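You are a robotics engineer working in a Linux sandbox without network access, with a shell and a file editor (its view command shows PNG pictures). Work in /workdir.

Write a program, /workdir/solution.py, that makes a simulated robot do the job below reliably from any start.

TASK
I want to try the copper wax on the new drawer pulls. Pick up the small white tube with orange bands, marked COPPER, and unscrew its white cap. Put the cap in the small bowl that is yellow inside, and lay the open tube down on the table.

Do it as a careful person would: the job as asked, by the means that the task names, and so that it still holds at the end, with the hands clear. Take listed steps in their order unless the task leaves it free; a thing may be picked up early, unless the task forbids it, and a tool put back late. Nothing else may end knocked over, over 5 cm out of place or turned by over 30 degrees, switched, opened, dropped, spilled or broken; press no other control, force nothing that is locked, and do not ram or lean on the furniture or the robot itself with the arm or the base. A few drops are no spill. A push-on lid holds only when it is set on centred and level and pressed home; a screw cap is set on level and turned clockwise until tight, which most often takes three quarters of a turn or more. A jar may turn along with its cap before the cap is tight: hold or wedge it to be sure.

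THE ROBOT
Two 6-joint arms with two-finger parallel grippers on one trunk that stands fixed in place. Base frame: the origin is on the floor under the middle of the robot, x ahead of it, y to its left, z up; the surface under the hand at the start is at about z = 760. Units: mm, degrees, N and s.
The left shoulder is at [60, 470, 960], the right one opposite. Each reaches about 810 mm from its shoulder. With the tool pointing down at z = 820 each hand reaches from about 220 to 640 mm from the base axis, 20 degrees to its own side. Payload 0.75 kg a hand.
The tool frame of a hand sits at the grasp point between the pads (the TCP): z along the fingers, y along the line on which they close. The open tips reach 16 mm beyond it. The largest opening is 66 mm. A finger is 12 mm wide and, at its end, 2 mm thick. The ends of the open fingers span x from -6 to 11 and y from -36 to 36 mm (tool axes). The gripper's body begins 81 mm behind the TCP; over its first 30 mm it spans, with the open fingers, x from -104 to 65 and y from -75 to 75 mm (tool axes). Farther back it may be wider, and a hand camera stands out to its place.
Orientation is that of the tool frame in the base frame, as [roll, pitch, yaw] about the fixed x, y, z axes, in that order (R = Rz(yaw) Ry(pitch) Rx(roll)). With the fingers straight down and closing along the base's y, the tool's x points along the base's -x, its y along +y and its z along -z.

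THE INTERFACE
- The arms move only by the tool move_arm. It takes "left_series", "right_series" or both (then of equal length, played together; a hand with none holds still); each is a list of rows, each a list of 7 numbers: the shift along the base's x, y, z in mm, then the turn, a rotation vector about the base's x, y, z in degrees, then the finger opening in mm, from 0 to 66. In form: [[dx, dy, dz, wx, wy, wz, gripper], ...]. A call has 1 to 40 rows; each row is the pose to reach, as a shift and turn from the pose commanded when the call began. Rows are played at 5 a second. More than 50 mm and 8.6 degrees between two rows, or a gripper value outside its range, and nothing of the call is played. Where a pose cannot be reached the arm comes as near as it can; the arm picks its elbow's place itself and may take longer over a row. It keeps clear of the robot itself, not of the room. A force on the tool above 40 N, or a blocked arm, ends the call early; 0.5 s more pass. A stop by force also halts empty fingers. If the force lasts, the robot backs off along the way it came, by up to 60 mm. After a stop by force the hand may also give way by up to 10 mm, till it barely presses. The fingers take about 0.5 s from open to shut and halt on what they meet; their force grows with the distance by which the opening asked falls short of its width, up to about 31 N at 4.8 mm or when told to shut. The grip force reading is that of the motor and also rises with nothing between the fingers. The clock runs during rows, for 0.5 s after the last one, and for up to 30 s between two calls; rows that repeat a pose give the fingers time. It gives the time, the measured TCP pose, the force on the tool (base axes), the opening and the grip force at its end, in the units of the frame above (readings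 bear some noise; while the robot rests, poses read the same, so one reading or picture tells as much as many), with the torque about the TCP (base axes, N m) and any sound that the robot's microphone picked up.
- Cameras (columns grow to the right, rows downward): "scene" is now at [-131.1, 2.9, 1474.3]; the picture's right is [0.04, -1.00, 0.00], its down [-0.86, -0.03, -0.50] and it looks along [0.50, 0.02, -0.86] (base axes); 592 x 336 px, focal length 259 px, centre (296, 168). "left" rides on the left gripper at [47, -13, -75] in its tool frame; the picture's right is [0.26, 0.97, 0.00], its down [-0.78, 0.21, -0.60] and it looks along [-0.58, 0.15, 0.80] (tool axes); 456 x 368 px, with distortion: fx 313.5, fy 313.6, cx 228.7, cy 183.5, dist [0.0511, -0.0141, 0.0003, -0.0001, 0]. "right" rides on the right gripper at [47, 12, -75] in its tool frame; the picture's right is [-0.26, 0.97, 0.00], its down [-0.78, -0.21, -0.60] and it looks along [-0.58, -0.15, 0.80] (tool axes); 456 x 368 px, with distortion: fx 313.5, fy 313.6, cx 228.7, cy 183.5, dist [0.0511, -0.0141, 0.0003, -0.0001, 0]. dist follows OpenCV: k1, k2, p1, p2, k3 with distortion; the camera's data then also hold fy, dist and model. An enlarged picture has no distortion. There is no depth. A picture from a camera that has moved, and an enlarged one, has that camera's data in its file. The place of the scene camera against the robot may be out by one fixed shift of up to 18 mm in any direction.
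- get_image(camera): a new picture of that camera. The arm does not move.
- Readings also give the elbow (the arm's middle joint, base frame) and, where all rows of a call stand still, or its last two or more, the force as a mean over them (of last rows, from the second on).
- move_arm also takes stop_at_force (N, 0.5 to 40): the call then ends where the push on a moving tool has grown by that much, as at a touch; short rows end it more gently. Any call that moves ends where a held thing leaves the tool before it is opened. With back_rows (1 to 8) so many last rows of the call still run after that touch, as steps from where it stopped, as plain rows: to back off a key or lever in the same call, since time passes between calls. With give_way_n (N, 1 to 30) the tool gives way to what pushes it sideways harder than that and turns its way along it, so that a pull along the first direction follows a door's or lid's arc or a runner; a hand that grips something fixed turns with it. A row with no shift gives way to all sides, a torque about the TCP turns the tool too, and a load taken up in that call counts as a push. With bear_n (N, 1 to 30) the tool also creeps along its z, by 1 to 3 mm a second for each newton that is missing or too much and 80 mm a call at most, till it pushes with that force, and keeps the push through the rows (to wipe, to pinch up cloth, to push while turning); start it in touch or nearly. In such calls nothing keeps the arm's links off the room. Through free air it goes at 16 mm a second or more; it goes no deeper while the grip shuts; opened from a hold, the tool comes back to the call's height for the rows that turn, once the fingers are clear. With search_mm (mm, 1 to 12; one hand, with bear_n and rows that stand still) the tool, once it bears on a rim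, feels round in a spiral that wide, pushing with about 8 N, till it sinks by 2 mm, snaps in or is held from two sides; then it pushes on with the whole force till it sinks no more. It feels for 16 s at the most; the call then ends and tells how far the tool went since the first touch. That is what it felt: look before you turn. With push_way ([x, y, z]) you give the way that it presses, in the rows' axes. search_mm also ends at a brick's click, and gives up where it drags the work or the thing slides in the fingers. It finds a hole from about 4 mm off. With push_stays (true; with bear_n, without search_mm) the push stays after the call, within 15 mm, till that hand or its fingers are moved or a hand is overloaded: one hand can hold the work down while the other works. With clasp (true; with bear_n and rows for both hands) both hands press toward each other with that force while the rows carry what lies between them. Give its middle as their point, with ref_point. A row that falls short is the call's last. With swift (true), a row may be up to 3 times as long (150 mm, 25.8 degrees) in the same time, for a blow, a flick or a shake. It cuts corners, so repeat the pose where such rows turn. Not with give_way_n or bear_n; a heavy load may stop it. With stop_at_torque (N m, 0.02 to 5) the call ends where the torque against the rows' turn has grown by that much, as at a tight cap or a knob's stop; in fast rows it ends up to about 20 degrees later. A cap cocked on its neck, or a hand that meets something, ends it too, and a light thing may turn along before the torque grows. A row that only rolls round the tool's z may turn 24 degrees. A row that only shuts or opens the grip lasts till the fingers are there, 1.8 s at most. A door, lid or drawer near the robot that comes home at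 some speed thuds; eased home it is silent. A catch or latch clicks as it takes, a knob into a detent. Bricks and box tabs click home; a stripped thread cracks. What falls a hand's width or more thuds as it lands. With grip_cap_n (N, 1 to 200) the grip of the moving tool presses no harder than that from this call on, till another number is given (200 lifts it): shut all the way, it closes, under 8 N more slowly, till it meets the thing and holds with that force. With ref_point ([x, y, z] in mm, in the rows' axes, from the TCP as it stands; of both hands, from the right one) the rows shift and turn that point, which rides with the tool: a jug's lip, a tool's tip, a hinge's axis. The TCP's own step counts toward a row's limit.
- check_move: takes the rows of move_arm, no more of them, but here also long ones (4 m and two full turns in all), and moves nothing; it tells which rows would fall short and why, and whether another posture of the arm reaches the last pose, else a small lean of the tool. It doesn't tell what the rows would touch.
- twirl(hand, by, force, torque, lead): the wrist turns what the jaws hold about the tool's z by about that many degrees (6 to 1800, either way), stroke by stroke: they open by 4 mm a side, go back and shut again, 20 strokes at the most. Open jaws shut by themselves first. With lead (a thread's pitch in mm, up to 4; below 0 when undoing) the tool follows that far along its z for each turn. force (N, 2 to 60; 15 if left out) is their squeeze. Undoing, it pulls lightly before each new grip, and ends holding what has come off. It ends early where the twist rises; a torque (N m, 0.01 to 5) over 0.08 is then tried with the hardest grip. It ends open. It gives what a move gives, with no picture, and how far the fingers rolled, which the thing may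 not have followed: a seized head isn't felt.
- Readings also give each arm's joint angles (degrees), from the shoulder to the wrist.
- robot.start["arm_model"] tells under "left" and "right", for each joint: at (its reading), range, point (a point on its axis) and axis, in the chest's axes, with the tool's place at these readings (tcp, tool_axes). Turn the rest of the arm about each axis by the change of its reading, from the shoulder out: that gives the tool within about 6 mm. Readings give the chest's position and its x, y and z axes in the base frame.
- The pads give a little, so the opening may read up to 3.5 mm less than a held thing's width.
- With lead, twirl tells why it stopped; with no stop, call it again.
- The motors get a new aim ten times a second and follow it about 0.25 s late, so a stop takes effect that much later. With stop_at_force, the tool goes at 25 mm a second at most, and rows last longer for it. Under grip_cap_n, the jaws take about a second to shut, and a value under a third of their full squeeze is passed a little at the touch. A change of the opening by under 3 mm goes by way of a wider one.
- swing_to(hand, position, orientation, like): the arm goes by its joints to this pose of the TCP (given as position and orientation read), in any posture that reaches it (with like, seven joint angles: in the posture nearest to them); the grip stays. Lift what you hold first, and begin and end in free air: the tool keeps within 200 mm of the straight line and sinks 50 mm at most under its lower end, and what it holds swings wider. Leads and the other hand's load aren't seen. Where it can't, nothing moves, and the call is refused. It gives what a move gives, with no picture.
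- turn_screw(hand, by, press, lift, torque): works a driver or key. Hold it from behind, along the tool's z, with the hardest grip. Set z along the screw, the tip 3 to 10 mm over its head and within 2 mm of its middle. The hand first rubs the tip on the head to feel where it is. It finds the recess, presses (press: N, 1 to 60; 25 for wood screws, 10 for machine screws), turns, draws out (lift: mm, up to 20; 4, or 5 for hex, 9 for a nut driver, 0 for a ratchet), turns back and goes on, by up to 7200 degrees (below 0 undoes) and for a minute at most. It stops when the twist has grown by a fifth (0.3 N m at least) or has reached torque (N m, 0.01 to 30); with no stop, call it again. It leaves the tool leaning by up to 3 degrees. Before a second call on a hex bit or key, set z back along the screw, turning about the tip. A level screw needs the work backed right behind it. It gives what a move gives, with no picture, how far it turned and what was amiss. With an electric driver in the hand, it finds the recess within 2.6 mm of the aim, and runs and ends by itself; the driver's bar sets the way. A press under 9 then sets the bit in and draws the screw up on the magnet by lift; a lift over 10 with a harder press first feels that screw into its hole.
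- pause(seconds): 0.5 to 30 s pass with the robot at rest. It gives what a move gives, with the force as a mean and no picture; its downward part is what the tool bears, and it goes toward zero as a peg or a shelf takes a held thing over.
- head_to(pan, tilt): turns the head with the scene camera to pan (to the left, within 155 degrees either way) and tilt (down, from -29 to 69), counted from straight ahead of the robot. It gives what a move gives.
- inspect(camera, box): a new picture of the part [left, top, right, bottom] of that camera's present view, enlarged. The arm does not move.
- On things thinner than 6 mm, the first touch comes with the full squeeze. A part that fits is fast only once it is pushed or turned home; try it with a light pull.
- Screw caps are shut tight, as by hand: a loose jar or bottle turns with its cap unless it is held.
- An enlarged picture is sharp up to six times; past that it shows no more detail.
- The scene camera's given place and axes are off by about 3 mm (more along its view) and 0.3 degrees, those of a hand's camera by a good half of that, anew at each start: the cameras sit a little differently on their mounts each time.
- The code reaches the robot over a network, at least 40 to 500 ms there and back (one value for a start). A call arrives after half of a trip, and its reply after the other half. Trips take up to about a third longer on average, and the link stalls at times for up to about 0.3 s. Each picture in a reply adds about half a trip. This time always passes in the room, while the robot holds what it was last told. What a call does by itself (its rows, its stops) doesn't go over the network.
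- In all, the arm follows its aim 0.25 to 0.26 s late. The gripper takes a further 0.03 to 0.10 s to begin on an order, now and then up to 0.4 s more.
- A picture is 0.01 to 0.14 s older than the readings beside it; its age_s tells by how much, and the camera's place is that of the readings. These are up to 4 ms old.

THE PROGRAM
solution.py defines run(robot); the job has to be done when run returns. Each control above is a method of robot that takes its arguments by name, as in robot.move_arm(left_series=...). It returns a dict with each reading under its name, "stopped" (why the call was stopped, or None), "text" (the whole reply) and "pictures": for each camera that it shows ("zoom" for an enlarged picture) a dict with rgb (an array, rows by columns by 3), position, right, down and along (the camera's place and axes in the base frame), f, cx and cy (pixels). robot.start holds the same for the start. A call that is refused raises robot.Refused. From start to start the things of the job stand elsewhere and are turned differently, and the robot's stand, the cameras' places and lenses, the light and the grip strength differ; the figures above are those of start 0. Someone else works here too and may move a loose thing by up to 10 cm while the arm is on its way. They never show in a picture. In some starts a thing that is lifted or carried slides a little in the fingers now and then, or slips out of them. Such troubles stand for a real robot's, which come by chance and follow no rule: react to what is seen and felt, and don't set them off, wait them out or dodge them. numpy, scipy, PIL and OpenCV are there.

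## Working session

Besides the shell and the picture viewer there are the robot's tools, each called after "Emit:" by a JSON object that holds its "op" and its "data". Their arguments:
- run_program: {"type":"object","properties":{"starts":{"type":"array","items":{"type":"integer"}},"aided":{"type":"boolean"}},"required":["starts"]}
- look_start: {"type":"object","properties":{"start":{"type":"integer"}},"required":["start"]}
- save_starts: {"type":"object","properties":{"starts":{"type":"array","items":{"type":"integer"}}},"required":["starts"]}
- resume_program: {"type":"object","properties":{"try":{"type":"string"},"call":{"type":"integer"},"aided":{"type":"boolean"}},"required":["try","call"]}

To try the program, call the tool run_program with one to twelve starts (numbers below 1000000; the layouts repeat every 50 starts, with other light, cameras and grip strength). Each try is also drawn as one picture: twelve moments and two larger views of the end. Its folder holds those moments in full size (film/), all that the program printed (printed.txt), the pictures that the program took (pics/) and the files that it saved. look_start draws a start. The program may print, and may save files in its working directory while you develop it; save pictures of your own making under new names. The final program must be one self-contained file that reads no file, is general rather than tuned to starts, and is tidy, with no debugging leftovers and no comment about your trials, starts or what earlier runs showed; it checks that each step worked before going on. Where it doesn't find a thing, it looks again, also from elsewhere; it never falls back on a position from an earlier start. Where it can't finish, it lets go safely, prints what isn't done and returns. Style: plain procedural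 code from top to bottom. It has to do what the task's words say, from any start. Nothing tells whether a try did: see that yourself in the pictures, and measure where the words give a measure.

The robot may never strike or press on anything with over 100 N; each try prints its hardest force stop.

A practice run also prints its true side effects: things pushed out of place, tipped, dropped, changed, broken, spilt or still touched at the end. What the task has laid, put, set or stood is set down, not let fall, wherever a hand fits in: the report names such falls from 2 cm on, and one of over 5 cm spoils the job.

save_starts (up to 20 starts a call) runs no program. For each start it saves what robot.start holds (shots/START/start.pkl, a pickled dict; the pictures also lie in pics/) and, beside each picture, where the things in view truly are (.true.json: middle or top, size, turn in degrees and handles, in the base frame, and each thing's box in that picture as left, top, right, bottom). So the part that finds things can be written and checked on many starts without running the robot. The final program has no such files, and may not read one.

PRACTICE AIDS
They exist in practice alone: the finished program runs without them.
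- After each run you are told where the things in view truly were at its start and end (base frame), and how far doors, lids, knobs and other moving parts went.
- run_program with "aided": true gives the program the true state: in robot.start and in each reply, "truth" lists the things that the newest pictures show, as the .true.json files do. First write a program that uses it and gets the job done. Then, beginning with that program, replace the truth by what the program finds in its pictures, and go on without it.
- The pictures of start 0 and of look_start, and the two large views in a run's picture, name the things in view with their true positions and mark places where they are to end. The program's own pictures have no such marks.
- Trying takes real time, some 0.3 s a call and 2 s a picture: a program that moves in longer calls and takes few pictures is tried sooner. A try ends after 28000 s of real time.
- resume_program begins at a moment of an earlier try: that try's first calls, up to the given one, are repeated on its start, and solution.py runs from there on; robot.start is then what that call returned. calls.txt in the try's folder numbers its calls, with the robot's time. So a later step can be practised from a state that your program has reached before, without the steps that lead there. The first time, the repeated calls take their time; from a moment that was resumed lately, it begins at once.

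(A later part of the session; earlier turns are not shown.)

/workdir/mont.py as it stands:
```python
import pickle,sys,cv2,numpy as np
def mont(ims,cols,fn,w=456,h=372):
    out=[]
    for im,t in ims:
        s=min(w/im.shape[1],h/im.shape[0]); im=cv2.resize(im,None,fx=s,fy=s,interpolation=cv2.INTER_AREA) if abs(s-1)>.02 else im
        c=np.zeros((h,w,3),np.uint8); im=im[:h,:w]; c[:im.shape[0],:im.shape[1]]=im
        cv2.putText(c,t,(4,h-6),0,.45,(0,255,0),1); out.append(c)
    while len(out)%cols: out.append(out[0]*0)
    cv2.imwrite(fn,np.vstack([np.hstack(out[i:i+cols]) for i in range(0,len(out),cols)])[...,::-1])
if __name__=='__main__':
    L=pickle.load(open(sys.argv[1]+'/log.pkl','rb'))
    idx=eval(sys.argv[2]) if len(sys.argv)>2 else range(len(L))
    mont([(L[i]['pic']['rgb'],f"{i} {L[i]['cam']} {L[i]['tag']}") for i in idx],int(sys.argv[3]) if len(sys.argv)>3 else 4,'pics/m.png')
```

```bash
cd /workdir; cat view.py; ls runs | tail -30; grep -n "LOOSE_CAP" runs/025_start{18,26,31,12,24}/trace.txt | cut -c1-200
```

```text
import sys,pickle
exec(open('src/a_arm.py').read()); exec(open('src/b_see.py').read())
from mont import mont
def draw(e,out=None):
    im=e['pic']['rgb'].copy()
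    if e['shape']:
        p,R,q=(out or e['out'])[:3]; pts,n,k=visible_edges(e['pic'],globals()[e['shape']],p,R,5)
        if len(pts):
            for u,kk in zip(project(e['pic'],pts@R.T+p),k): cv2.circle(im,(int(u[0]),int(u[1])),1,[(0,255,0),(255,0,255),(0,0,255),(0,255,255)][kk],-1)
        return im,f"{e['shape']} t{e['t']} {np.round(q,2)}"
    return im,f"t{e['t']}"
if __name__=='__main__':
    import glob
    L=pickle.load(open(glob.glob(f'runs/{sys.argv[1]}*')[0]+'/log.pkl','rb'))
    idx=eval(sys.argv[2]) if len(sys.argv)>2 else range(len(L))
    mont([(lambda a,b:(a,f'{i} '+b))(*draw(L[i])) for i in idx],int(sys.argv[3]) if len(sys.argv)>3 else 4,'pics/m.png')
022_start3
022_start7
023_start1
023_start3
023_start7
024_start12
024_start13
024_start14
024_start15
024_start16
024_start17
024_start18
024_start19
024_start20
024_start21
024_start22
024_start23
025_start12
025_start15
025_start18
025_start21
025_start24
025_start25
025_start26
025_start27
025_start28
025_start29
025_start30
025_start31
026_start18
runs/025_start18/trace.txt:159:  see 54 LOOSE_CAP [468.  209.5 770.9] ax [ 44.  89. -13.] d [12.4  1.  -6.5] q [48.  0.  0.] 1.5s
runs/025_start18/trace.txt:171:  see 61 LOOSE_CAP [246.1 283.3 766.9] ax [ -4. 100.   6.] d [-2.9  7.5 -0.1] q [27.  0.  0.] 1.5s
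runs/025_start18/trace.txt:172:  see 62 LOOSE_CAP [216.7 127.8 771.1] ax [99. 12. -1.] d [ 4.2 -4.4  4.1] q [36.  0.  0.] 1.8s
runs/025_start18/trace.txt:173:  see 63 LOOSE_CAP [463.8 207.5 761.4] ax [98. 22. -2.] d [ 2.7  0.6 -5.6] q [100.   0.   0.] 1.4s
runs/025_start18/trace.txt:174:  see 64 LOOSE_CAP [244.8 174.3 768.9] ax [ -8. 100.  -3.] d [ -0.  -11.3   1.9] q [33.  0.  0.] 1.7s
runs/025_start18/trace.txt:175:  see 65 LOOSE_CAP [210.5 163.8 765. ] ax [96. 27.  1.] d [-5.9  0.4 -2. ] q [43.  0.  0.] 2.1s
runs/025_start18/trace.txt:176:  see 66 LOOSE_CAP [689.3  97.  773.6] ax [ 42.  90. -10.] d [6.9 0.8 6.6] q [22.  0.  0.] 1.4s
runs/025_start18/trace.txt:177:  see 67 LOOSE_CAP [651.8 -92.4 768.4] ax [ -5. 100.   8.] d [ 2.9 -0.8  1.4] q [39.  0.  0.] 1.2s
runs/025_start18/trace.txt:178:  see 68 LOOSE_CAP [206.3 219.3 770.7] ax [  4. 100.  -4.] d [3.  7.2 3.7] q [33.  0.  0.] 1.7s
runs/025_start18/trace.txt:181:  see 69 LOOSE_CAP [463.8 207.8 775.1] ax [92. 31. 24.] d [4.5 1.8 8.1] q [53.  0.  0.] 1.1s
runs/025_start18/trace.txt:183:  see 70 LOOSE_CAP [464.4 206.3 773.4] ax [92. 35. 15.] d [5.1 0.3 6.4] q [53.  0.  0.] 1.0s
runs/025_start18/trace.txt:195:  see 77 LOOSE_CAP [246.2 282.8 766.7] ax [ -4. 100.   6.] d [-3.1  7.9 -0.3] q [27.  0.  0.] 1.7s
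runs/025_start18/trace.txt:196:  see 78 LOOSE_CAP [463.7 207.5 761.5] ax [98. 22. -2.] d [ 2.6  0.5 -5.5] q [100.   0.   0.] 1.3s
runs/025_start18/trace.txt:197:  see 79 LOOSE_CAP [209.5 131.1 762.2] ax [  0. 100.  -1.] d [-3.  -1.1 -4.8] q [67.  0.  0.] 1.8s
runs/025_start18/trace.txt:198:  see 80 LOOSE_CAP [210.4 163.8 765. ] ax [96. 27.  1.] d [-6.1 -0.  -2. ] q [43.  0.  0.] 2.0s
runs/025_start18/trace.txt:199:  see 81 LOOSE_CAP [245.  174.  768.4] ax [ -9. 100.   2.] d [ -0.1 -12.5   1.4] q [33.  0.  0.] 1.5s
runs/025_start18/trace.txt:200:  see 82 LOOSE_CAP [689.2  96.5 773.6] ax [ 42.  90. -10.] d [6.8 0.2 6.6] q [22.  0.  0.] 1.6s
runs/025_start18/trace.txt:201:  see 83 LOOSE_CAP [651.6 -92.3 768.5] ax [-6. 99.  8.] d [ 2.6 -0.7  1.5] q [36.  0.  0.] 1.6s
runs/025_start18/trace.txt:202:  see 84 LOOSE_CAP [206.3 219.3 770.8] ax [  4. 100.  -4.] d [2.9 7.4 3.8] q [33.  0.  0.] 1.7s
runs/025_start18/trace.txt:205:  see 85 LOOSE_CAP [463.7 207.8 774.5] ax [92. 30. 23.] d [4.4 1.9 7.5] q [53.  0.  0.] 0.7s
runs/025_start18/trace.txt:207:  see 86 LOOSE_CAP [462.8 205.8 771.6] ax [93. 35. 13.] d [ 3.5 -0.1  4.6] q [50.  0.  0.] 0.8s
runs/025_start18/trace.txt:219:  see 93 LOOSE_CAP [246.5 283.  766.2] ax [ -4. 100.   6.] d [-3.3  4.5 -0.8] q [27.  0.  0.] 2.0s
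runs/025_start18/trace.txt:220:  see 94 LOOSE_CAP [463.8 207.5 761.4] ax [98. 22. -2.] d [ 2.7  0.5 -5.6] q [100.   0.   0.] 1.5s
runs/025_start18/trace.txt:221:  see 95 LOOSE_CAP [209.5 131.2 762.3] ax [ -1. 100.  -2.] d [-3.  -1.  -4.7] q [67.  0.  0.] 1.6s
runs/025_start18/trace.txt:222:  see 96 LOOSE_CAP [210.6 163.8 764.7] ax [96. 27.  1.] d [-6.2  0.1 -2.3] q [43.  0.  0.] 1.6s
runs/025_start18/trace.txt:223:  see 97 LOOSE_CAP [244.9 174.4 768.6] ax [ -8. 100.  -2.] d [ -0.3 -11.2   1.6] q [34.  0.  0.] 1.8s
runs/025_start18/trace.txt:224:  see 98 LOOSE_CAP [684.7  75.6 772.7] ax [47. 88. -3.] d [  2.3 -20.4   5.7] q [25.  0.  0.] 1.7s
runs/025_start18/trace.txt:225:  see 99 LOOSE_CAP [651.5 -92.1 768.6] ax [-7. 99.  8.] d [ 2.5 -0.6  1.6] q [36.  0.  0.] 1.5s
runs/025_start18/trace.txt:226:  see 100 LOOSE_CAP [206.3 219.4 770.7] ax [  5. 100.  -4.] d [2.9 7.2 3.7] q [33.  0.  0.] 1.7s
runs/025_start18/trace.txt:229:  see 101 LOOSE_CAP [463.4 207.7 774.4] ax [92. 31. 23.] d [4.2 1.8 7.4] q [52.  0.  0.] 1.0s
runs/025_start18/trace.txt:231:  see 102 LOOSE_CAP [462.8 205.9 771.5] ax [92. 36. 13.] d [ 3.5 -0.   4.5] q [52.  0.  0.] 1.0s
runs/025_start18/trace.txt:243:  see 109 LOOSE_CAP [246.  260.3 766.7] ax [ -5. 100.   6.] d [ -3.5 -17.5  -0.3] q [27.  0.  0.] 1.6s
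runs/025_start18/trace.txt:244:  see 110 LOOSE_CAP [463.9 207.6 761.3] ax [98. 21. -2.] d [ 2.8  0.6 -5.7] q [100.   0.   0.] 1.5s
runs/025_start18/trace.txt:245:  see 111 LOOSE_CAP [209.6 131.2 762.1] ax [ -0. 100.  -2.] d [-3.  -1.  -4.9] q [65.  0.  0.] 1.8s
runs/025_start18/trace.txt:246:  see 112 LOOSE_CAP [245.  174.  768.4] ax [ -9. 100.   2.] d [ -0.1 -11.8   1.4] q [33.  0.  0.] 1.8s
runs/025_start18/trace.txt:247:  see 113 LOOSE_CAP [210.5 163.8 764.9] ax [96. 27.  1.] d [-6.1  0.4 -2.1] q [43.  0.  0.] 1.7s
runs/025_start18/trace.txt:248:  see 114 LOOSE_CAP [670.8 109.9 756.6] ax [-94.  35.   1.] d [-11.5  13.4 -10.4] q [25.  0.  0.] 1.3s
runs/025_start18/trace.txt:249:  see 115 LOOSE_CAP [651.7 -92.3 768.5] ax [ -6. 100.   8.] d [ 2.7 -0.9  1.5] q [36.  0.  0.] 1.3s
runs/025_start18/trace.txt:250:  see 116 LOOSE_CAP [206.4 219.3 770.6] ax [  4. 100.  -4.] d [2.7 6.6 3.6] q [33.  0.  0.] 1.8s
runs/025_start18/trace.txt:253:  see 117 LOOSE_CAP [463.7 207.6 774.9] ax [92. 30. 24.] d [4.4 1.6 7.9] q [53.  0.  0.] 1.0s
runs/025_start18/trace.txt:255:  see 118 LOOSE_CAP [463.6 205.9 772.5] ax [92. 36. 14.] d [ 4.4 -0.   5.5] q [52.  0.  0.] 0.8s
runs/025_start18/trace.txt:267:  see 125 LOOSE_CAP [245.8 280.9 767.5] ax [ -4. 100.   6.] d [-3.6  5.5  0.5] q [27.  0.  0.] 1.2s
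runs/025_start18/trace.txt:268:  see 126 LOOSE_CAP [209.3 131.1 762.7] ax [ -1. 100.  -1.] d [-3.2 -1.1 -4.3] q [69.  0.  0.] 1.7s
runs/025_start18/trace.txt:269:  see 127 LOOSE_CAP [463.9 207.6 761.2] ax [98. 21. -2.] d [ 2.8  0.6 -5.8] q [100.   0.   0.] 1.2s
runs/025_start18/trace.txt:270:  see 128 LOOSE_CAP [210.5 163.8 764.8] ax [96. 27.  1.] d [-6.2  0.1 -2.2] q [43.  0.  0.] 1.4s
runs/025_start18/trace.txt:271:  see 129 LOOSE_CAP [244.9 174.4 768.7] ax [ -8. 100.  -2.] d [ -0.3 -11.1   1.7] q [34.  0.  0.] 1.5s
runs/025_start18/trace.txt:272:  see 130 LOOSE_CAP [689.3  96.8 773.6] ax [ 42.  90. -11.] d [6.9 0.6 6.6] q [22.  0.  0.] 1.3s
runs/025_start18/trace.txt:273:  see 131 LOOSE_CAP [651.9 -93.3 768. ] ax [37. 93. -2.] d [ 2.9 -1.8  1. ] q [36.  0.  0.] 1.2s
runs/025_start18/trace.txt:274:  see 132 LOOSE_CAP [206.3 219.3 770.7] ax [  5. 100.  -4.] d [2.8 6.7 3.7] q [33.  0.  0.] 1.1s
runs/025_start18/trace.txt:277:  see 133 LOOSE_CAP [464.  207.7 775.4] ax [93. 29. 24.] d [4.8 1.7 8.4] q [53.  0.  0.] 0.9s
runs/025_start18/trace.txt:279:  see 134 LOOSE_CAP [463.3 206.  771.9] ax [93. 35. 14.] d [4.  0.1 4.9] q [50.  0.  0.] 0.5s
runs/025_start26/trace.txt:77:  see 26 LOOSE_CAP [465.7 119.7 754.1] ax [31. 94. 18.] d [ 12.5  -6.5 -23.5] q [46.  0.  0.] 1.4s
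runs/025_start26/trace.txt:89:  see 33 LOOSE_CAP [ 605.5 -256.3  763.2] ax [46. 88.  7.] d [ 6.   2.7 -3.8] q [49.  0.  0.] 1.7s
runs/025_start26/trace.txt:90:  see 34 LOOSE_CAP [ 650.8 -312.7  772.4] ax [  6.  -4. 100.] d [-6.1  2.3  5.4] q [82.  0.  0.] 1.0s
runs/025_start26/trace.txt:91:  see 35 LOOSE_CAP [595.4 -88.4 759.1] ax [-12.  99.  -5.] d [ -2.4 -15.2  -7.9] q [45.  0.  0.] 1.0s
runs/025_start26/trace.txt:92:  see 36 LOOSE_CAP [ 618.9 -170.4  764.5] ax [-18.  98.   2.] d [-2.8 -2.8 -2.5] q [59.  0.  0.] 1.0s
runs/025_start26/trace.txt:93:  see 37 LOOSE_CAP [ 648.1 -169.2  769.1] ax [-22.  97. -11.] d [-0.4 -6.1  2.1] q [50.  0.  0.] 1.4s
runs/025_start26/trace.txt:94:  see 38 LOOSE_CAP [ 507.7 -267.2  765.5] ax [-46.  89.   1.] d [-2.4 17.5 -1.5] q [30.  0.  0.] 1.1s
runs/025_start26/trace.txt:95:  see 39 LOOSE_CAP [ 618.3 -100.3  768.4] ax [16. 99.  3.] d [3.4 2.7 1.4] q [45.  0.  0.] 1.0s
runs/025_start26/trace.txt:96:  see 40 LOOSE_CAP [ 212.9 -163.5  763.8] ax [  5. 100.  -6.] d [ -4.4 -16.7  -3.2] q [25.  0.  0.] 1.3s
runs/025_start26/trace.txt:106:  see 47 LOOSE_CAP [ 506.4 -255.9  764.8] ax [100.  -0.   7.] d [ 2.3 17.8 -2.2] q [33.  0.  0.] 1.2s
runs/025_start26/trace.txt:107:  see 48 LOOSE_CAP [ 652.4 -313.7  772.9] ax [  6.  -4. 100.] d [-6.6  2.5  5.9] q [85.  0.  0.] 1.3s
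runs/025_start26/trace.txt:108:  see 49 LOOSE_CAP [589.3 -89.3 765.5] ax [-42.  90.  14.] d [ -8.4 -16.1  -1.5] q [50.  0.  0.] 1.5s
runs/025_start26/trace.txt:109:  see 50 LOOSE_CAP [ 618.9 -170.4  764.5] ax [-18.  98.   2.] d [-2.8 -2.7 -2.5] q [59.  0.  0.] 1.1s
runs/025_start26/trace.txt:110:  see 51 LOOSE_CAP [ 648.  -169.2  769.3] ax [-23.  97. -11.] d [-0.4 -6.   2.3] q [53.  0.  0.] 2.1s
runs/025_start26/trace.txt:111:  see 52 LOOSE_CAP [ 618.  -100.1  768.7] ax [18. 98.  2.] d [3.1 2.8 1.7] q [42.  0.  0.] 1.3s
runs/025_start26/trace.txt:112:  see 53 LOOSE_CAP [ 223.8 -128.2  764.6] ax [  5. 100.  -6.] d [ 6.6 18.1 -2.4] q [30.  0.  0.] 2.1s
runs/025_start26/trace.txt:113:  see 54 LOOSE_CAP [470.9 107.9 757. ] ax [-20.  -1.  98.] d [  4.3   0.3 -10. ] q [69.  0.  0.] 1.2s
runs/025_start26/trace.txt:123:  see 61 LOOSE_CAP [588.9 -75.1 756.7] ax [50. 86.  2.] d [ -9.1  -2.2 -10.3] q [44.  0.  0.] 1.5s
runs/025_start26/trace.txt:124:  see 62 LOOSE_CAP [ 509.2 -292.5  765.4] ax [-45.  90.   3.] d [-4.9 -4.4 -1.6] q [26.  0.  0.] 1.5s
runs/025_start26/trace.txt:125:  see 63 LOOSE_CAP [ 637.  -166.6  779.7] ax [-20.  97. -11.] d [15.   0.9 12.7] q [56.  0.  0.] 1.5s
runs/025_start26/trace.txt:126:  see 64 LOOSE_CAP [ 648.6 -169.3  768.6] ax [-23.  97. -10.] d [ 0.1 -6.2  1.6] q [53.  0.  0.] 1.6s
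runs/025_start26/trace.txt:127:  see 65 LOOSE_CAP [ 618.1 -100.2  768.6] ax [14. 99.  6.] d [3.2 2.7 1.6] q [39.  0.  0.] 2.2s
runs/025_start26/trace.txt:128:  see 66 LOOSE_CAP [ 212.9 -163.8  763.8] ax [  5. 100.  -6.] d [ -4.4 -17.3  -3.2] q [25.  0.  0.] 1.7s
runs/025_start26/trace.txt:129:  see 67 LOOSE_CAP [471.6 108.1 756.1] ax [-19.  -3.  98.] d [  4.9   0.6 -10.9] q [68.  0.  0.] 2.3s
runs/025_start26/trace.txt:130:  see 68 LOOSE_CAP [ 530.9 -334.3  768.9] ax [-23.  97.   5.] d [-1.9 -3.7  1.9] q [60.  0.  0.] 1.0s
runs/025_start26/trace.txt:132:  see 69 LOOSE_CAP [ 593.7 -124.4  746.5] ax [-55.  83.  -2.] d [ -5.5 -23.4 -20.5] q [29.  0.  0.] 1.6s
runs/025_start26/trace.txt:133:  see 70 LOOSE_CAP [659.4 199.9 755. ] ax [ 9. 99. 14.] d [-14.6   6.  -12. ] q [17.  0.  0.] 0.9s
runs/025_start26/trace.txt:134:  see 71 LOOSE_CAP [458.4 130.6 773.5] ax [ -6.  -2. 100.] d [-5.1  2.8  6.5] q [58.  0.  0.] 1.4s
runs/025_start26/trace.txt:135:  see 72 LOOSE_CAP [ 587.6 -145.8  754.5] ax [ -4. 100.  -9.] d [-12.1 -14.4 -12.5] q [29.  0.  0.] 1.2s
runs/025_start26/trace.txt:136:  see 73 LOOSE_CAP [599.2 -69.2 773. ] ax [50. 87. -1.] d [-1.5  0.2  6. ] q [26.  0.  0.] 1.3s
runs/025_start26/trace.txt:137:  see 74 LOOSE_CAP [ 640.2 -217.4  775.5] ax [ 1. 97. 24.] d [10.2 -4.2  8.5] q [34.  0.  0.] 1.7s
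runs/025_start26/trace.txt:138:  see 75 LOOSE_CAP [642.7  66.2 783.8] ax [24. 95. 22.] d [-22.2  12.1  16.8] q [27.  0.  0.] 1.4s
runs/025_start26/trace.txt:139:  see 76 LOOSE_CAP [ 555.3 -183.2  768.1] ax [ -3.  99. -12.] d [-6.3 14.5  1.1] q [32.  0.  0.] 1.7s
runs/025_start26/trace.txt:142:  see 77 LOOSE_CAP [624.8 -18.  786.8] ax [ 20.  96. -18.] d [-11.5  10.9  19.8] q [38.  0.  0.] 1.3s
runs/025_start26/trace.txt:143:  see 78 LOOSE_CAP [ 575.5 -208.6  753.7] ax [100.  -5.  -7.] d [  4.7  -0.3 -13.3] q [24.  0.  0.] 1.5s
runs/025_start26/trace.txt:144:  see 79 LOOSE_CAP [624.9 -84.6 748.7] ax [46. 88. -9.] d [ 12.6  -1.5 -18.3] q [23.  0.  0.] 1.4s
runs/025_start26/trace.txt:145:  see 80 LOOSE_CAP [463.1 128.  780.1] ax [ -8.  -5. 100.] d [-10.1  -1.2  13.1] q [61.  0.  0.] 0.8s
runs/025_start26/trace.txt:146:  see 81 LOOSE_CAP [ 602.3 -163.2  766.9] ax [14. 99.  0.] d [ 12.9 -13.9  -0.1] q [32.  0.  0.] 1.2s
runs/025_start26/trace.txt:147:  see 82 LOOSE_CAP [ 645.4 -240.5  771.4] ax [ -9. 100.   2.] d [  1.1 -10.1   4.4] q [39.  0.  0.] 1.3s
runs/025_start26/trace.txt:148:  see 83 LOOSE_CAP [591.  -92.4 760.9] ax [-13.  99.   3.] d [ 4.1 17.9 -6.1] q [34.  0.  0.] 1.0s
runs/025_start26/trace.txt:149:  see 84 LOOSE_CAP [ 522.4 -214.2  753.7] ax [81. 55. 20.] d [  0.6  -4.2 -13.3] q [31.  0.  0.] 1.1s
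< truncated lines 154-180 >
....6   7.6  18. ] q [37.  0.  0.] 1.8s
runs/025_start26/trace.txt:196:  see 118 LOOSE_CAP [ 642.2 -237.3  773.7] ax [-10.  99.   3.] d [-1.9 -7.2  6.7] q [40.  0.  0.] 1.5s
runs/025_start26/trace.txt:197:  see 119 LOOSE_CAP [591.2 -92.9 760.3] ax [-15.  99.   6.] d [ 2.9 17.1 -6.7] q [31.  0.  0.] 1.3s
runs/025_start26/trace.txt:198:  see 120 LOOSE_CAP [ 573.3 -206.4  759.3] ax [  3.  99. -16.] d [ 0.8  6.4 -7.7] q [30.  0.  0.] 1.7s
runs/025_start26/trace.txt:199:  see 121 LOOSE_CAP [ 543.6 -235.7  762.2] ax [87. 48.  3.] d [-4.6 -2.4 -4.8] q [27.  0.  0.] 1.6s
runs/025_start26/trace.txt:201:  see 122 LOOSE_CAP [ 512.8 -268.   767.2] ax [-45.  89.   4.] d [-5.3 20.4  0.2] q [26.  0.  0.] 2.2s
runs/025_start26/trace.txt:202:  see 123 LOOSE_CAP [597.5 -88.7 760.8] ax [-21.  98.   4.] d [ -5.1 -18.2  -6.2] q [48.  0.  0.] 1.5s
runs/025_start26/trace.txt:203:  see 124 LOOSE_CAP [467.4 109.  766.1] ax [-20.  97.  10.] d [-0.6 -0.4 -0.9] q [69.  0.  0.] 1.6s
runs/025_start26/trace.txt:204:  see 125 LOOSE_CAP [ 602.2 -318.6  763.3] ax [79. 61. -3.] d [-3.1 -7.2 -3.7] q [32.  0.  0.] 1.6s
runs/025_start26/trace.txt:205:  see 126 LOOSE_CAP [644.5 -62.8 766.3] ax [100.  -2.  -0.] d [ 2.4  1.8 -0.7] q [40.  0.  0.] 1.4s
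runs/025_start26/trace.txt:206:  see 127 LOOSE_CAP [ 667.6 -243.1  772.4] ax [13. 99.  5.] d [0.4 9.7 5.4] q [51.  0.  0.] 1.8s
runs/025_start26/trace.txt:207:  see 128 LOOSE_CAP [ 532.6 -331.7  769.8] ax [-35.  93.  12.] d [-1.  -1.2  2.8] q [53.  0.  0.] 1.9s
runs/025_start26/trace.txt:208:  see 129 LOOSE_CAP [659.8 194.7 765.7] ax [-19.  98.  -2.] d [  2.4 -11.3  -1.3] q [54.  0.  0.] 1.5s
runs/025_start26/trace.txt:209:  see 130 LOOSE_CAP [ 608.8 -252.7  763.4] ax [48. 88.  3.] d [ 5.3  2.4 -3.6] q [55.  0.  0.] 1.8s
runs/025_start26/trace.txt:210:  see 131 LOOSE_CAP [ 525.7 -334.7  771.1] ax [-20.  98.   3.] d [-3.6 -9.3  4.1] q [50.  0.  0.] 1.7s
runs/025_start26/trace.txt:211:  see 132 LOOSE_CAP [ 574.4 -222.4  771.4] ax [-37.  92.  10.] d [5.9 2.8 4.4] q [50.  0.  0.] 1.8s
runs/025_start26/trace.txt:212:  see 133 LOOSE_CAP [603.8 -77.  757.4] ax [92. 38. -6.] d [-15.4  -7.1  -9.6] q [39.  0.  0.] 1.6s
runs/025_start26/trace.txt:213:  see 134 LOOSE_CAP [ 539.8 -262.2  773.4] ax [100.   4.  -4.] d [-3.1  1.3  6.4] q [37.  0.  0.] 2.1s
runs/025_start26/trace.txt:214:  see 135 LOOSE_CAP [647.1  18.  766.5] ax [51. 86. -7.] d [-11.  -13.4  -0.5] q [39.  0.  0.] 1.6s
runs/025_start26/trace.txt:215:  see 136 LOOSE_CAP [ 517.  -309.4  775.6] ax [-19.  98.  -3.] d [  2.8 -24.9   8.6] q [42.  0.  0.] 1.5s
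runs/025_start26/trace.txt:216:  see 137 LOOSE_CAP [468.5 107.  756.3] ax [-26.  -7.  96.] d [  4.4   1.4 -10.7] q [73.  0.  0.] 1.7s
runs/025_start26/trace.txt:225:  see 144 LOOSE_CAP [ 657.4 -315.8  771.9] ax [  5.  -4. 100.] d [-6.5  2.4  4.9] q [80.  0.  0.] 1.6s
runs/025_start26/trace.txt:226:  see 145 LOOSE_CAP [588.3 -75.  757.5] ax [51. 86. -0.] d [-8.8 -1.5 -9.5] q [44.  0.  0.] 1.3s
runs/025_start26/trace.txt:227:  see 146 LOOSE_CAP [ 619.7 -101.5  766.6] ax [33. 94. -2.] d [ 5.   1.  -0.4] q [50.  0.  0.] 1.7s
runs/025_start26/trace.txt:228:  see 147 LOOSE_CAP [ 225.  -134.6  761.7] ax [ -5. 100.   5.] d [ 7.7 13.4 -5.3] q [37.  0.  0.] 1.7s
runs/025_start26/trace.txt:229:  see 148 LOOSE_CAP [471.7 108.2 755.8] ax [-18.  -2.  98.] d [  4.6   0.9 -11.2] q [66.  0.  0.] 1.7s
runs/025_start26/trace.txt:230:  see 149 LOOSE_CAP [219.4 266.  773.8] ax [99.  6. 12.] d [3.3 6.3 6.8] q [42.  0.  0.] 1.9s
runs/025_start26/trace.txt:231:  see 150 LOOSE_CAP [674.1 111.1 774.8] ax [100.  -7.   3.] d [11.2 -6.4  7.8] q [38.  0.  0.] 1.7s
runs/025_start26/trace.txt:232:  see 151 LOOSE_CAP [655.1 192.7 766.6] ax [-18.  98.  -3.] d [-0.8 -9.6 -0.4] q [51.  0.  0.] 1.4s
runs/025_start26/trace.txt:234:  see 152 LOOSE_CAP [ 606.2 -116.   762.6] ax [ 15. -25.  96.] d [  7.1 -14.5  -4.4] q [33.  0.  0.] 1.9s
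runs/025_start26/trace.txt:235:  see 153 LOOSE_CAP [458.  130.6 773.5] ax [ -5.  -3. 100.] d [-5.4  2.9  6.5] q [61.  0.  0.] 1.1s
runs/025_start26/trace.txt:236:  see 154 LOOSE_CAP [598.5 -66.8 774.3] ax [49. 87.  1.] d [-1.9  2.1  7.3] q [26.  0.  0.] 1.8s
runs/025_start26/trace.txt:237:  see 155 LOOSE_CAP [643.   65.2 782.9] ax [32. 93. 16.] d [-21.4   8.   15.9] q [26.  0.  0.] 1.4s
runs/025_start26/trace.txt:240:  see 156 LOOSE_CAP [627.8 -19.2 784.7] ax [ 19.  97. -18.] d [-22.3   5.7  17.7] q [40.  0.  0.] 1.8s
runs/025_start26/trace.txt:241:  see 157 LOOSE_CAP [614.7 -77.2 774.3] ax [  8. -11.  99.] d [1.9 5.  7.3] q [16.  0.  0.] 1.8s
runs/025_start26/trace.txt:242:  see 158 LOOSE_CAP [463.6 127.8 779.9] ax [ -7.  -5. 100.] d [-10.2  -1.2  12.9] q [60.  0.  0.] 1.1s
runs/025_start26/trace.txt:243:  see 159 LOOSE_CAP [589.7 -91.1 762.2] ax [-15.  99.   5.] d [ 2.3 18.3 -4.8] q [32.  0.  0.] 1.8s
runs/025_start26/trace.txt:244:  see 160 LOOSE_CAP [ 637.9 -217.2  786.9] ax [-78.  63.  -6.] d [-6.5 13.1 19.9] q [36.  0.  0.] 1.6s
runs/025_start26/trace.txt:245:  see 161 LOOSE_CAP [ 572.8 -204.9  760.4] ax [  3.  99. -16.] d [ 0.7  7.2 -6.6] q [30.  0.  0.] 1.4s
runs/025_start26/trace.txt:246:  see 162 LOOSE_CAP [658.8  61.5 780.4] ax [17.  4. 99.] d [10.7  3.6 13.4] q [32.  0.  0.] 1.6s
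runs/025_start26/trace.txt:247:  see 163 LOOSE_CAP [ 535.4 -221.6  765.8] ax [ -0.  -7. 100.] d [-13.1  11.6  -1.2] q [28.  0.  0.] 1.7s
runs/025_start26/trace.txt:249:  see 164 LOOSE_CAP [ 661.9 -324.3  772.5] ax [  5.  -5. 100.] d [-5.9  2.   5.5] q [81.  0.  0.] 1.8s
runs/025_start26/trace.txt:250:  see 165 LOOSE_CAP [ 510.1 -264.9  769. ] ax [-44.  90.   3.] d [-7.9 23.2  2. ] q [30.  0.  0.] 1.7s
runs/025_start26/trace.txt:251:  see 166 LOOSE_CAP [600.7 -75.  766.1] ax [53. 84.  9.] d [-0.6 -5.1 -0.9] q [50.  0.  0.] 1.7s
runs/025_start26/trace.txt:252:  see 167 LOOSE_CAP [621.7 -98.8 768. ] ax [22. 98. -4.] d [3.7 1.4 1. ] q [44.  0.  0.] 1.2s
runs/025_start26/trace.txt:253:  see 168 LOOSE_CAP [ 536.2 -334.6  765.8] ax [-33.  94.   9.] d [ 4.3 -7.3 -1.2] q [56.  0.  0.] 1.6s
runs/025_start26/trace.txt:254:  see 169 LOOSE_CAP [654.7 -73.6 769.7] ax [93. 37. -2.] d [13.8 -9.1  2.7] q [40.  0.  0.] 1.4s
runs/025_start26/trace.txt:255:  see 170 LOOSE_CAP [472.7 109.8 757.9] ax [-17.  -6.  98.] d [ 3.3  0.5 -9.1] q [68.  0.  0.] 1.7s
runs/025_start26/trace.txt:256:  see 171 LOOSE_CAP [ 602.2 -303.7  765.9] ax [-75.  66.   7.] d [-3.3  9.  -1.1] q [33.  0.  0.] 1.4s
runs/025_start26/trace.txt:266:  see 178 LOOSE_CAP [ 657.6 -316.   771.7] ax [-91.  41.  -6.] d [-5.4  2.1  4.7] q [85.  0.  0.] 1.0s
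runs/025_start26/trace.txt:267:  see 179 LOOSE_CAP [591.8 -74.3 754.3] ax [40. 91.  8.] d [ -7.5  -0.9 -12.7] q [47.  0.  0.] 1.0s
runs/025_start26/trace.txt:268:  see 180 LOOSE_CAP [ 510.8 -265.2  765.3] ax [-33.  94.  -6.] d [-4.4 19.8 -1.7] q [33.  0.  0.] 1.5s
runs/025_start26/trace.txt:269:  see 181 LOOSE_CAP [ 617.7 -101.4  768.6] ax [22. 98. -1.] d [2.6 1.1 1.6] q [39.  0.  0.] 1.2s
runs/025_start26/trace.txt:270:  see 182 LOOSE_CAP [647.5 -76.1 773.6] ax [100.   5.   2.] d [ 11.3 -10.9   6.6] q [49.  0.  0.] 1.1s
runs/025_start26/trace.txt:271:  see 183 LOOSE_CAP [ 529.4 -333.6  770.5] ax [-35.  93.  12.] d [-2.3 -6.6  3.5] q [56.  0.  0.] 1.0s
runs/025_start26/trace.txt:272:  see 184 LOOSE_CAP [ 547.2 -267.4  772.9] ax [79. 61.  3.] d [ 6.1 -2.4  5.9] q [50.  0.  0.] 1.0s
runs/025_start26/trace.txt:273:  see 185 LOOSE_CAP [ 221.6 -132.2  769.7] ax [ -6. 100.   6.] d [ 4.4 11.   2.7] q [25.  0.  0.] 1.3s
runs/025_start26/trace.txt:283:  see 192 LOOSE_CAP [ 657.6 -316.   771.7] ax [-91.  40.  -6.] d [-5.4  2.1  4.7] q [85.  0.  0.] 1.1s
runs/025_start26/trace.txt:284:  see 193 LOOSE_CAP [600.  -78.5 764.5] ax [100.   4.   4.] d [ 0.7 -5.1 -2.5] q [48.  0.  0.] 1.1s
runs/025_start26/trace.txt:285:  see 194 LOOSE_CAP [ 510.  -289.   764.5] ax [-45.  89.   2.] d [-5.2 -3.7 -2.5] q [26.  0.  0.] 1.4s
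runs/025_start26/trace.txt:286:  see 195 LOOSE_CAP [ 528.4 -333.3  771.8] ax [-23.  97.   5.] d [-3.3 -6.3  4.8] q [56.  0.  0.] 1.2s
runs/025_start26/trace.txt:287:  see 196 LOOSE_CAP [646.8 -76.5 774. ] ax [100.   0.   1.] d [ 10.3 -11.5   7. ] q [41.  0.  0.] 1.4s
runs/025_start26/trace.txt:288:  see 197 LOOSE_CAP [ 548.3 -268.   771.8] ax [79. 61.  3.] d [ 7.3 -3.1  4.8] q [52.  0.  0.] 1.1s
runs/025_start26/trace.txt:289:  see 198 LOOSE_CAP [ 619.8 -102.2  766.3] ax [35. 94.  0.] d [ 4.8 -0.6 -0.7] q [44.  0.  0.] 1.2s
runs/025_start26/trace.txt:290:  see 199 LOOSE_CAP [ 212.7 -164.1  764.1] ax [  5. 100.  -6.] d [ -4.4 -21.4  -2.9] q [25.  0.  0.] 1.5s
runs/025_start31/trace.txt:253:  see 49 LOOSE_CAP [419.3 211.4 772. ] ax [40. 90. 14.] d [ 5.8 -6.1 -4.7] q [44.  0.  0.] 0.9s
runs/025_start31/trace.txt:268:  see 56 LOOSE_CAP [244.3  94.5 761.5] ax [  7. 100.   5.] d [-3.6  0.8 -5.5] q [67.  0.  0.] 1.1s
runs/025_start31/trace.txt:269:  see 57 LOOSE_CAP [420.1 218.5 754. ] ax [94. 34.  3.] d [  6.6   2.4 -13. ] q [80.  0.  0.] 1.3s
runs/025_start31/trace.txt:270:  see 58 LOOSE_CAP [ 496.3 -253.1  774.1] ax [-72.  69.   1.] d [ 4.6 17.5  7.1] q [40.  0.  0.] 1.6s
runs/025_start31/trace.txt:271:  see 59 LOOSE_CAP [453.7 273.3 774. ] ax [-81.  59.  -4.] d [14.8 15.7  7. ] q [54.  0.  0.] 1.7s
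runs/025_start31/trace.txt:272:  see 60 LOOSE_CAP [677.8 143.3 769.1] ax [-11.  99.   5.] d [ 4.6 -0.   2.1] q [52.  0.  0.] 1.5s
runs/025_start31/trace.txt:275:  see 61 LOOSE_CAP [456.  234.7 757.2] ax [-72.  69.   8.] d [ 4.7 -5.3 -9.8] q [29.  0.  0.] 1.2s
runs/025_start31/trace.txt:276:  see 62 LOOSE_CAP [419.1 208.5 775.8] ax [-10.   5.  99.] d [-7.3  4.2  8.8] q [67.  0.  0.] 0.8s
runs/025_start31/trace.txt:281:  see 63 LOOSE_CAP [ 301.2 -107.4  757.4] ax [100.  -5.  -8.] d [-5.5 14.4 -9.6] q [25.  0.  0.] 0.9s
runs/025_start31/trace.txt:282:  see 64 LOOSE_CAP [322.9 -78.7 763.7] ax [100.  -5.   4.] d [ 0.2  6.5 -3.3] q [28.  0.  0.] 1.1s
runs/025_start31/trace.txt:283:  see 65 LOOSE_CAP [322.7 -86.1 761.9] ax [100.  -4.   4.] d [ 7.  19.3 -5.1] q [25.  0.  0.] 1.1s
runs/025_start31/trace.txt:284:  see 66 LOOSE_CAP [291.4 -44.8 781.5] ax [100.  -7.  -0.] d [13.7 28.4 14.5] q [28.  0.  0.] 0.7s
runs/025_start31/trace.txt:287:  see 67 LOOSE_CAP [244.9 104.2 759. ] ax [10. 99. -0.] d [-2.5  1.  -8. ] q [65.  0.  0.] 1.9s
runs/025_start31/trace.txt:288:  see 68 LOOSE_CAP [ 502.7 -265.7  779.7] ax [93. 36.  3.] d [ 6.2 10.6 12.7] q [37.  0.  0.] 1.5s
runs/025_start31/trace.txt:289:  see 69 LOOSE_CAP [420.3 219.  755.2] ax [95. 30.  6.] d [  4.3   1.5 -11.8] q [88.  0.  0.] 1.7s
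runs/025_start31/trace.txt:290:  see 70 LOOSE_CAP [680.3 145.3 767.9] ax [-14.  98.  10.] d [5.6 0.2 0.9] q [55.  0.  0.] 1.1s
runs/025_start31/trace.txt:295:  see 71 LOOSE_CAP [417.6 215.1 772.4] ax [89. 39. 24.] d [ 6.  -0.8  5.4] q [55.  0.  0.] 0.9s
runs/025_start31/trace.txt:300:  see 72 LOOSE_CAP [416.7 215.  773.5] ax [87. 45. 20.] d [-0.9 -0.1  1.1] q [53.  0.  0.] 1.5s
runs/025_start31/trace.txt:316:  see 79 LOOSE_CAP [244.3  94.4 761.5] ax [  6. 100.   5.] d [-3.6  0.7 -5.5] q [65.  0.  0.] 2.0s
runs/025_start31/trace.txt:317:  see 80 LOOSE_CAP [420.9 218.6 752.8] ax [93. 37.  4.] d [  7.    2.4 -14.2] q [76.  0.  0.] 1.5s
runs/025_start31/trace.txt:318:  see 81 LOOSE_CAP [ 500.4 -283.   771.3] ax [-45.  89.   2.] d [  4.1 -10.3   4.3] q [42.  0.  0.] 1.6s
runs/025_start31/trace.txt:319:  see 82 LOOSE_CAP [453.5 273.2 774.3] ax [-81.  59.  -4.] d [14.5 15.5  7.3] q [50.  0.  0.] 1.7s
runs/025_start31/trace.txt:320:  see 83 LOOSE_CAP [677.4 143.1 769.3] ax [-13.  99.   7.] d [4.1 0.2 2.3] q [57.  0.  0.] 1.3s
runs/025_start31/trace.txt:323:  see 84 LOOSE_CAP [438.3 239.7 784.6] ax [72. 68. 16.] d [-12.9  -0.6  17.6] q [29.  0.  0.] 1.2s
runs/025_start31/trace.txt:324:  see 85 LOOSE_CAP [419.  208.7 775.5] ax [-9.  5. 99.] d [-7.4  4.5  8.5] q [65.  0.  0.] 1.0s
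runs/025_start31/trace.txt:329:  see 86 LOOSE_CAP [ 321.6 -106.2  769.4] ax [100.  -4.   3.] d [13.4 12.7  2.4] q [25.  0.  0.] 1.0s
runs/025_start31/trace.txt:330:  see 87 LOOSE_CAP [323.1 -77.9 763.7] ax [100.  -4.   4.] d [-1.1  6.5 -3.3] q [25.  0.  0.] 1.1s
runs/025_start31/trace.txt:331:  see 88 LOOSE_CAP [ 322.  -102.7  768. ] ax [100.  -4.   3.] d [3.9 1.3 1. ] q [25.  0.  0.] 0.9s
runs/025_start31/trace.txt:332:  see 89 LOOSE_CAP [291.9 -51.7 770.1] ax [100.  -5.   2.] d [11.9 20.7  3.1] q [27.  0.  0.] 1.2s
runs/025_start31/trace.txt:335:  see 90 LOOSE_CAP [244.7 104.1 759.4] ax [ 10. 100.   0.] d [-2.8  1.  -7.6] q [65.  0.  0.] 1.4s
runs/025_start31/trace.txt:336:  see 91 LOOSE_CAP [422.1 219.5 752.8] ax [94. 33.  3.] d [  6.1   2.  -14.2] q [80.  0.  0.] 1.8s
runs/025_start31/trace.txt:337:  see 92 LOOSE_CAP [ 503.4 -286.8  769.7] ax [-43.  90.   3.] d [ 3.4 -6.   2.7] q [40.  0.  0.] 1.8s
runs/025_start31/trace.txt:338:  see 93 LOOSE_CAP [679.8 144.8 768.5] ax [-12.  99.   5.] d [ 5.  -0.1  1.5] q [57.  0.  0.] 1.4s
runs/025_start31/trace.txt:339:  see 94 LOOSE_CAP [244.3  84.9 758.4] ax [100.  -3.   9.] d [-0.9  0.6 -8.6] q [57.  0.  0.] 1.7s
runs/025_start31/trace.txt:340:  see 95 LOOSE_CAP [ 501.2 -250.7  772.8] ax [-54.  84.  -3.] d [ 5.8 16.   5.8] q [38.  0.  0.] 2.1s
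runs/025_start31/trace.txt:341:  see 96 LOOSE_CAP [418.3 217.4 754.2] ax [92. 40.  2.] d [  5.3   2.2 -12.8] q [72.  0.  0.] 1.7s
runs/025_start31/trace.txt:342:  see 97 LOOSE_CAP [676.  141.7 768.5] ax [-10.  99.   3.] d [5.3 0.4 1.5] q [54.  0.  0.] 1.6s
runs/025_start31/trace.txt:351:  see 104 LOOSE_CAP [247.8  94.2 756.3] ax [100.  -3.   6.] d [ -0.2   0.6 -10.7] q [65.  0.  0.] 1.9s
runs/025_start31/trace.txt:352:  see 105 LOOSE_CAP [417.8 217.5 756.9] ax [ -7.  -5. 100.] d [  3.1   1.4 -10.1] q [86.  0.  0.] 1.8s
runs/025_start31/trace.txt:353:  see 106 LOOSE_CAP [ 498.7 -280.9  773.4] ax [-46.  89.   3.] d [ 1.  -6.5  6.4] q [39.  0.  0.] 2.0s
runs/025_start31/trace.txt:354:  see 107 LOOSE_CAP [451.8 275.6 772.3] ax [-85.  52.  -4.] d [13.1 17.5  5.3] q [38.  0.  0.] 2.0s
runs/025_start31/trace.txt:355:  see 108 LOOSE_CAP [680.  143.6 766.9] ax [-11.  99.   8.] d [ 6.9  0.5 -0.1] q [56.  0.  0.] 1.6s
runs/025_start31/trace.txt:359:  see 109 LOOSE_CAP [416.9 211.6 774.1] ax [-10.   4.  99.] d [ 6.6 -2.9  7.1] q [62.  0.  0.] 0.8s
runs/025_start31/trace.txt:364:  see 110 LOOSE_CAP [416.7 213.  773.1] ax [-12.   6.  99.] d [-0.2  1.4 -1.1] q [64.  0.  0.] 0.9s
runs/025_start31/trace.txt:368:  see 111 LOOSE_CAP [416.1 213.8 772.7] ax [-11.   4.  99.] d [-0.6  0.9 -0.4] q [69.  0.  0.] 0.5s
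runs/025_start31/trace.txt:372:  see 112 LOOSE_CAP [415.6 213.8 771.9] ax [-10.   4.  99.] d [-0.5 -0.  -0.7] q [69.  0.  0.] 0.6s
runs/025_start31/trace.txt:399:  see 116 LOOSE_CAP [414.4 209.5 771.2] ax [ -6.   2. 100.] d [ 4.3 -0.5 -5.9] q [63.  0.  0.] 1.4s
runs/025_start12/trace.txt:112:  see 36 LOOSE_CAP [445.6 256.1 776.7] ax [  0.   0. 100.] d [-8.   2.4 -4.8] q [61.  0.  0.] 1.5s
runs/025_start24/trace.txt:107:  see 34 LOOSE_CAP [497.5 145.7 778.4] ax [ -3.   6. 100.] d [-0.9 -1.8 -5.7] q [67.  0.  0.] 1.0s
```

```bash
cd /workdir; cat mont.py; cat > capviews.py <<'EOF'
import glob,pickle,sys
from mont import mont
items=[]
for d in sorted(glob.glob('runs/025_start*'))+sorted(glob.glob('runs/024_start*')):
    try: L=pickle.load(open(d+'/log.pkl','rb'))
    except Exception as e: continue
    for i,e in enumerate(L):
        if e['shape']=='LOOSE_CAP':
            items.append((e['pic']['rgb'].copy(),d[-7:]+' %d'%i)); break
mont(items[:20],5,'pics/m.png')
EOF
python3 capviews.py
```

```text
import pickle,sys,cv2,numpy as np
def mont(ims,cols,fn,w=456,h=372):
    out=[]
    for im,t in ims:
        s=min(w/im.shape[1],h/im.shape[0]); im=cv2.resize(im,None,fx=s,fy=s,interpolation=cv2.INTER_AREA) if abs(s-1)>.02 else im
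        c=np.zeros((h,w,3),np.uint8); im=im[:h,:w]; c[:im.shape[0],:im.shape[1]]=im
        cv2.putText(c,t,(4,h-6),0,.45,(0,255,0),1); out.append(c)
    while len(out)%cols: out.append(out[0]*0)
    cv2.imwrite(fn,np.vstack([np.hstack(out[i:i+cols]) for i in range(0,len(out),cols)])[...,::-1])
if __name__=='__main__':
    L=pickle.load(open(sys.argv[1]+'/log.pkl','rb'))
    idx=eval(sys.argv[2]) if len(sys.argv)>2 else range(len(L))
    mont([(L[i]['pic']['rgb'],f"{i} {L[i]['cam']} {L[i]['tag']}") for i in idx],int(sys.argv[3]) if len(sys.argv)>3 else 4,'pics/m.png')
```

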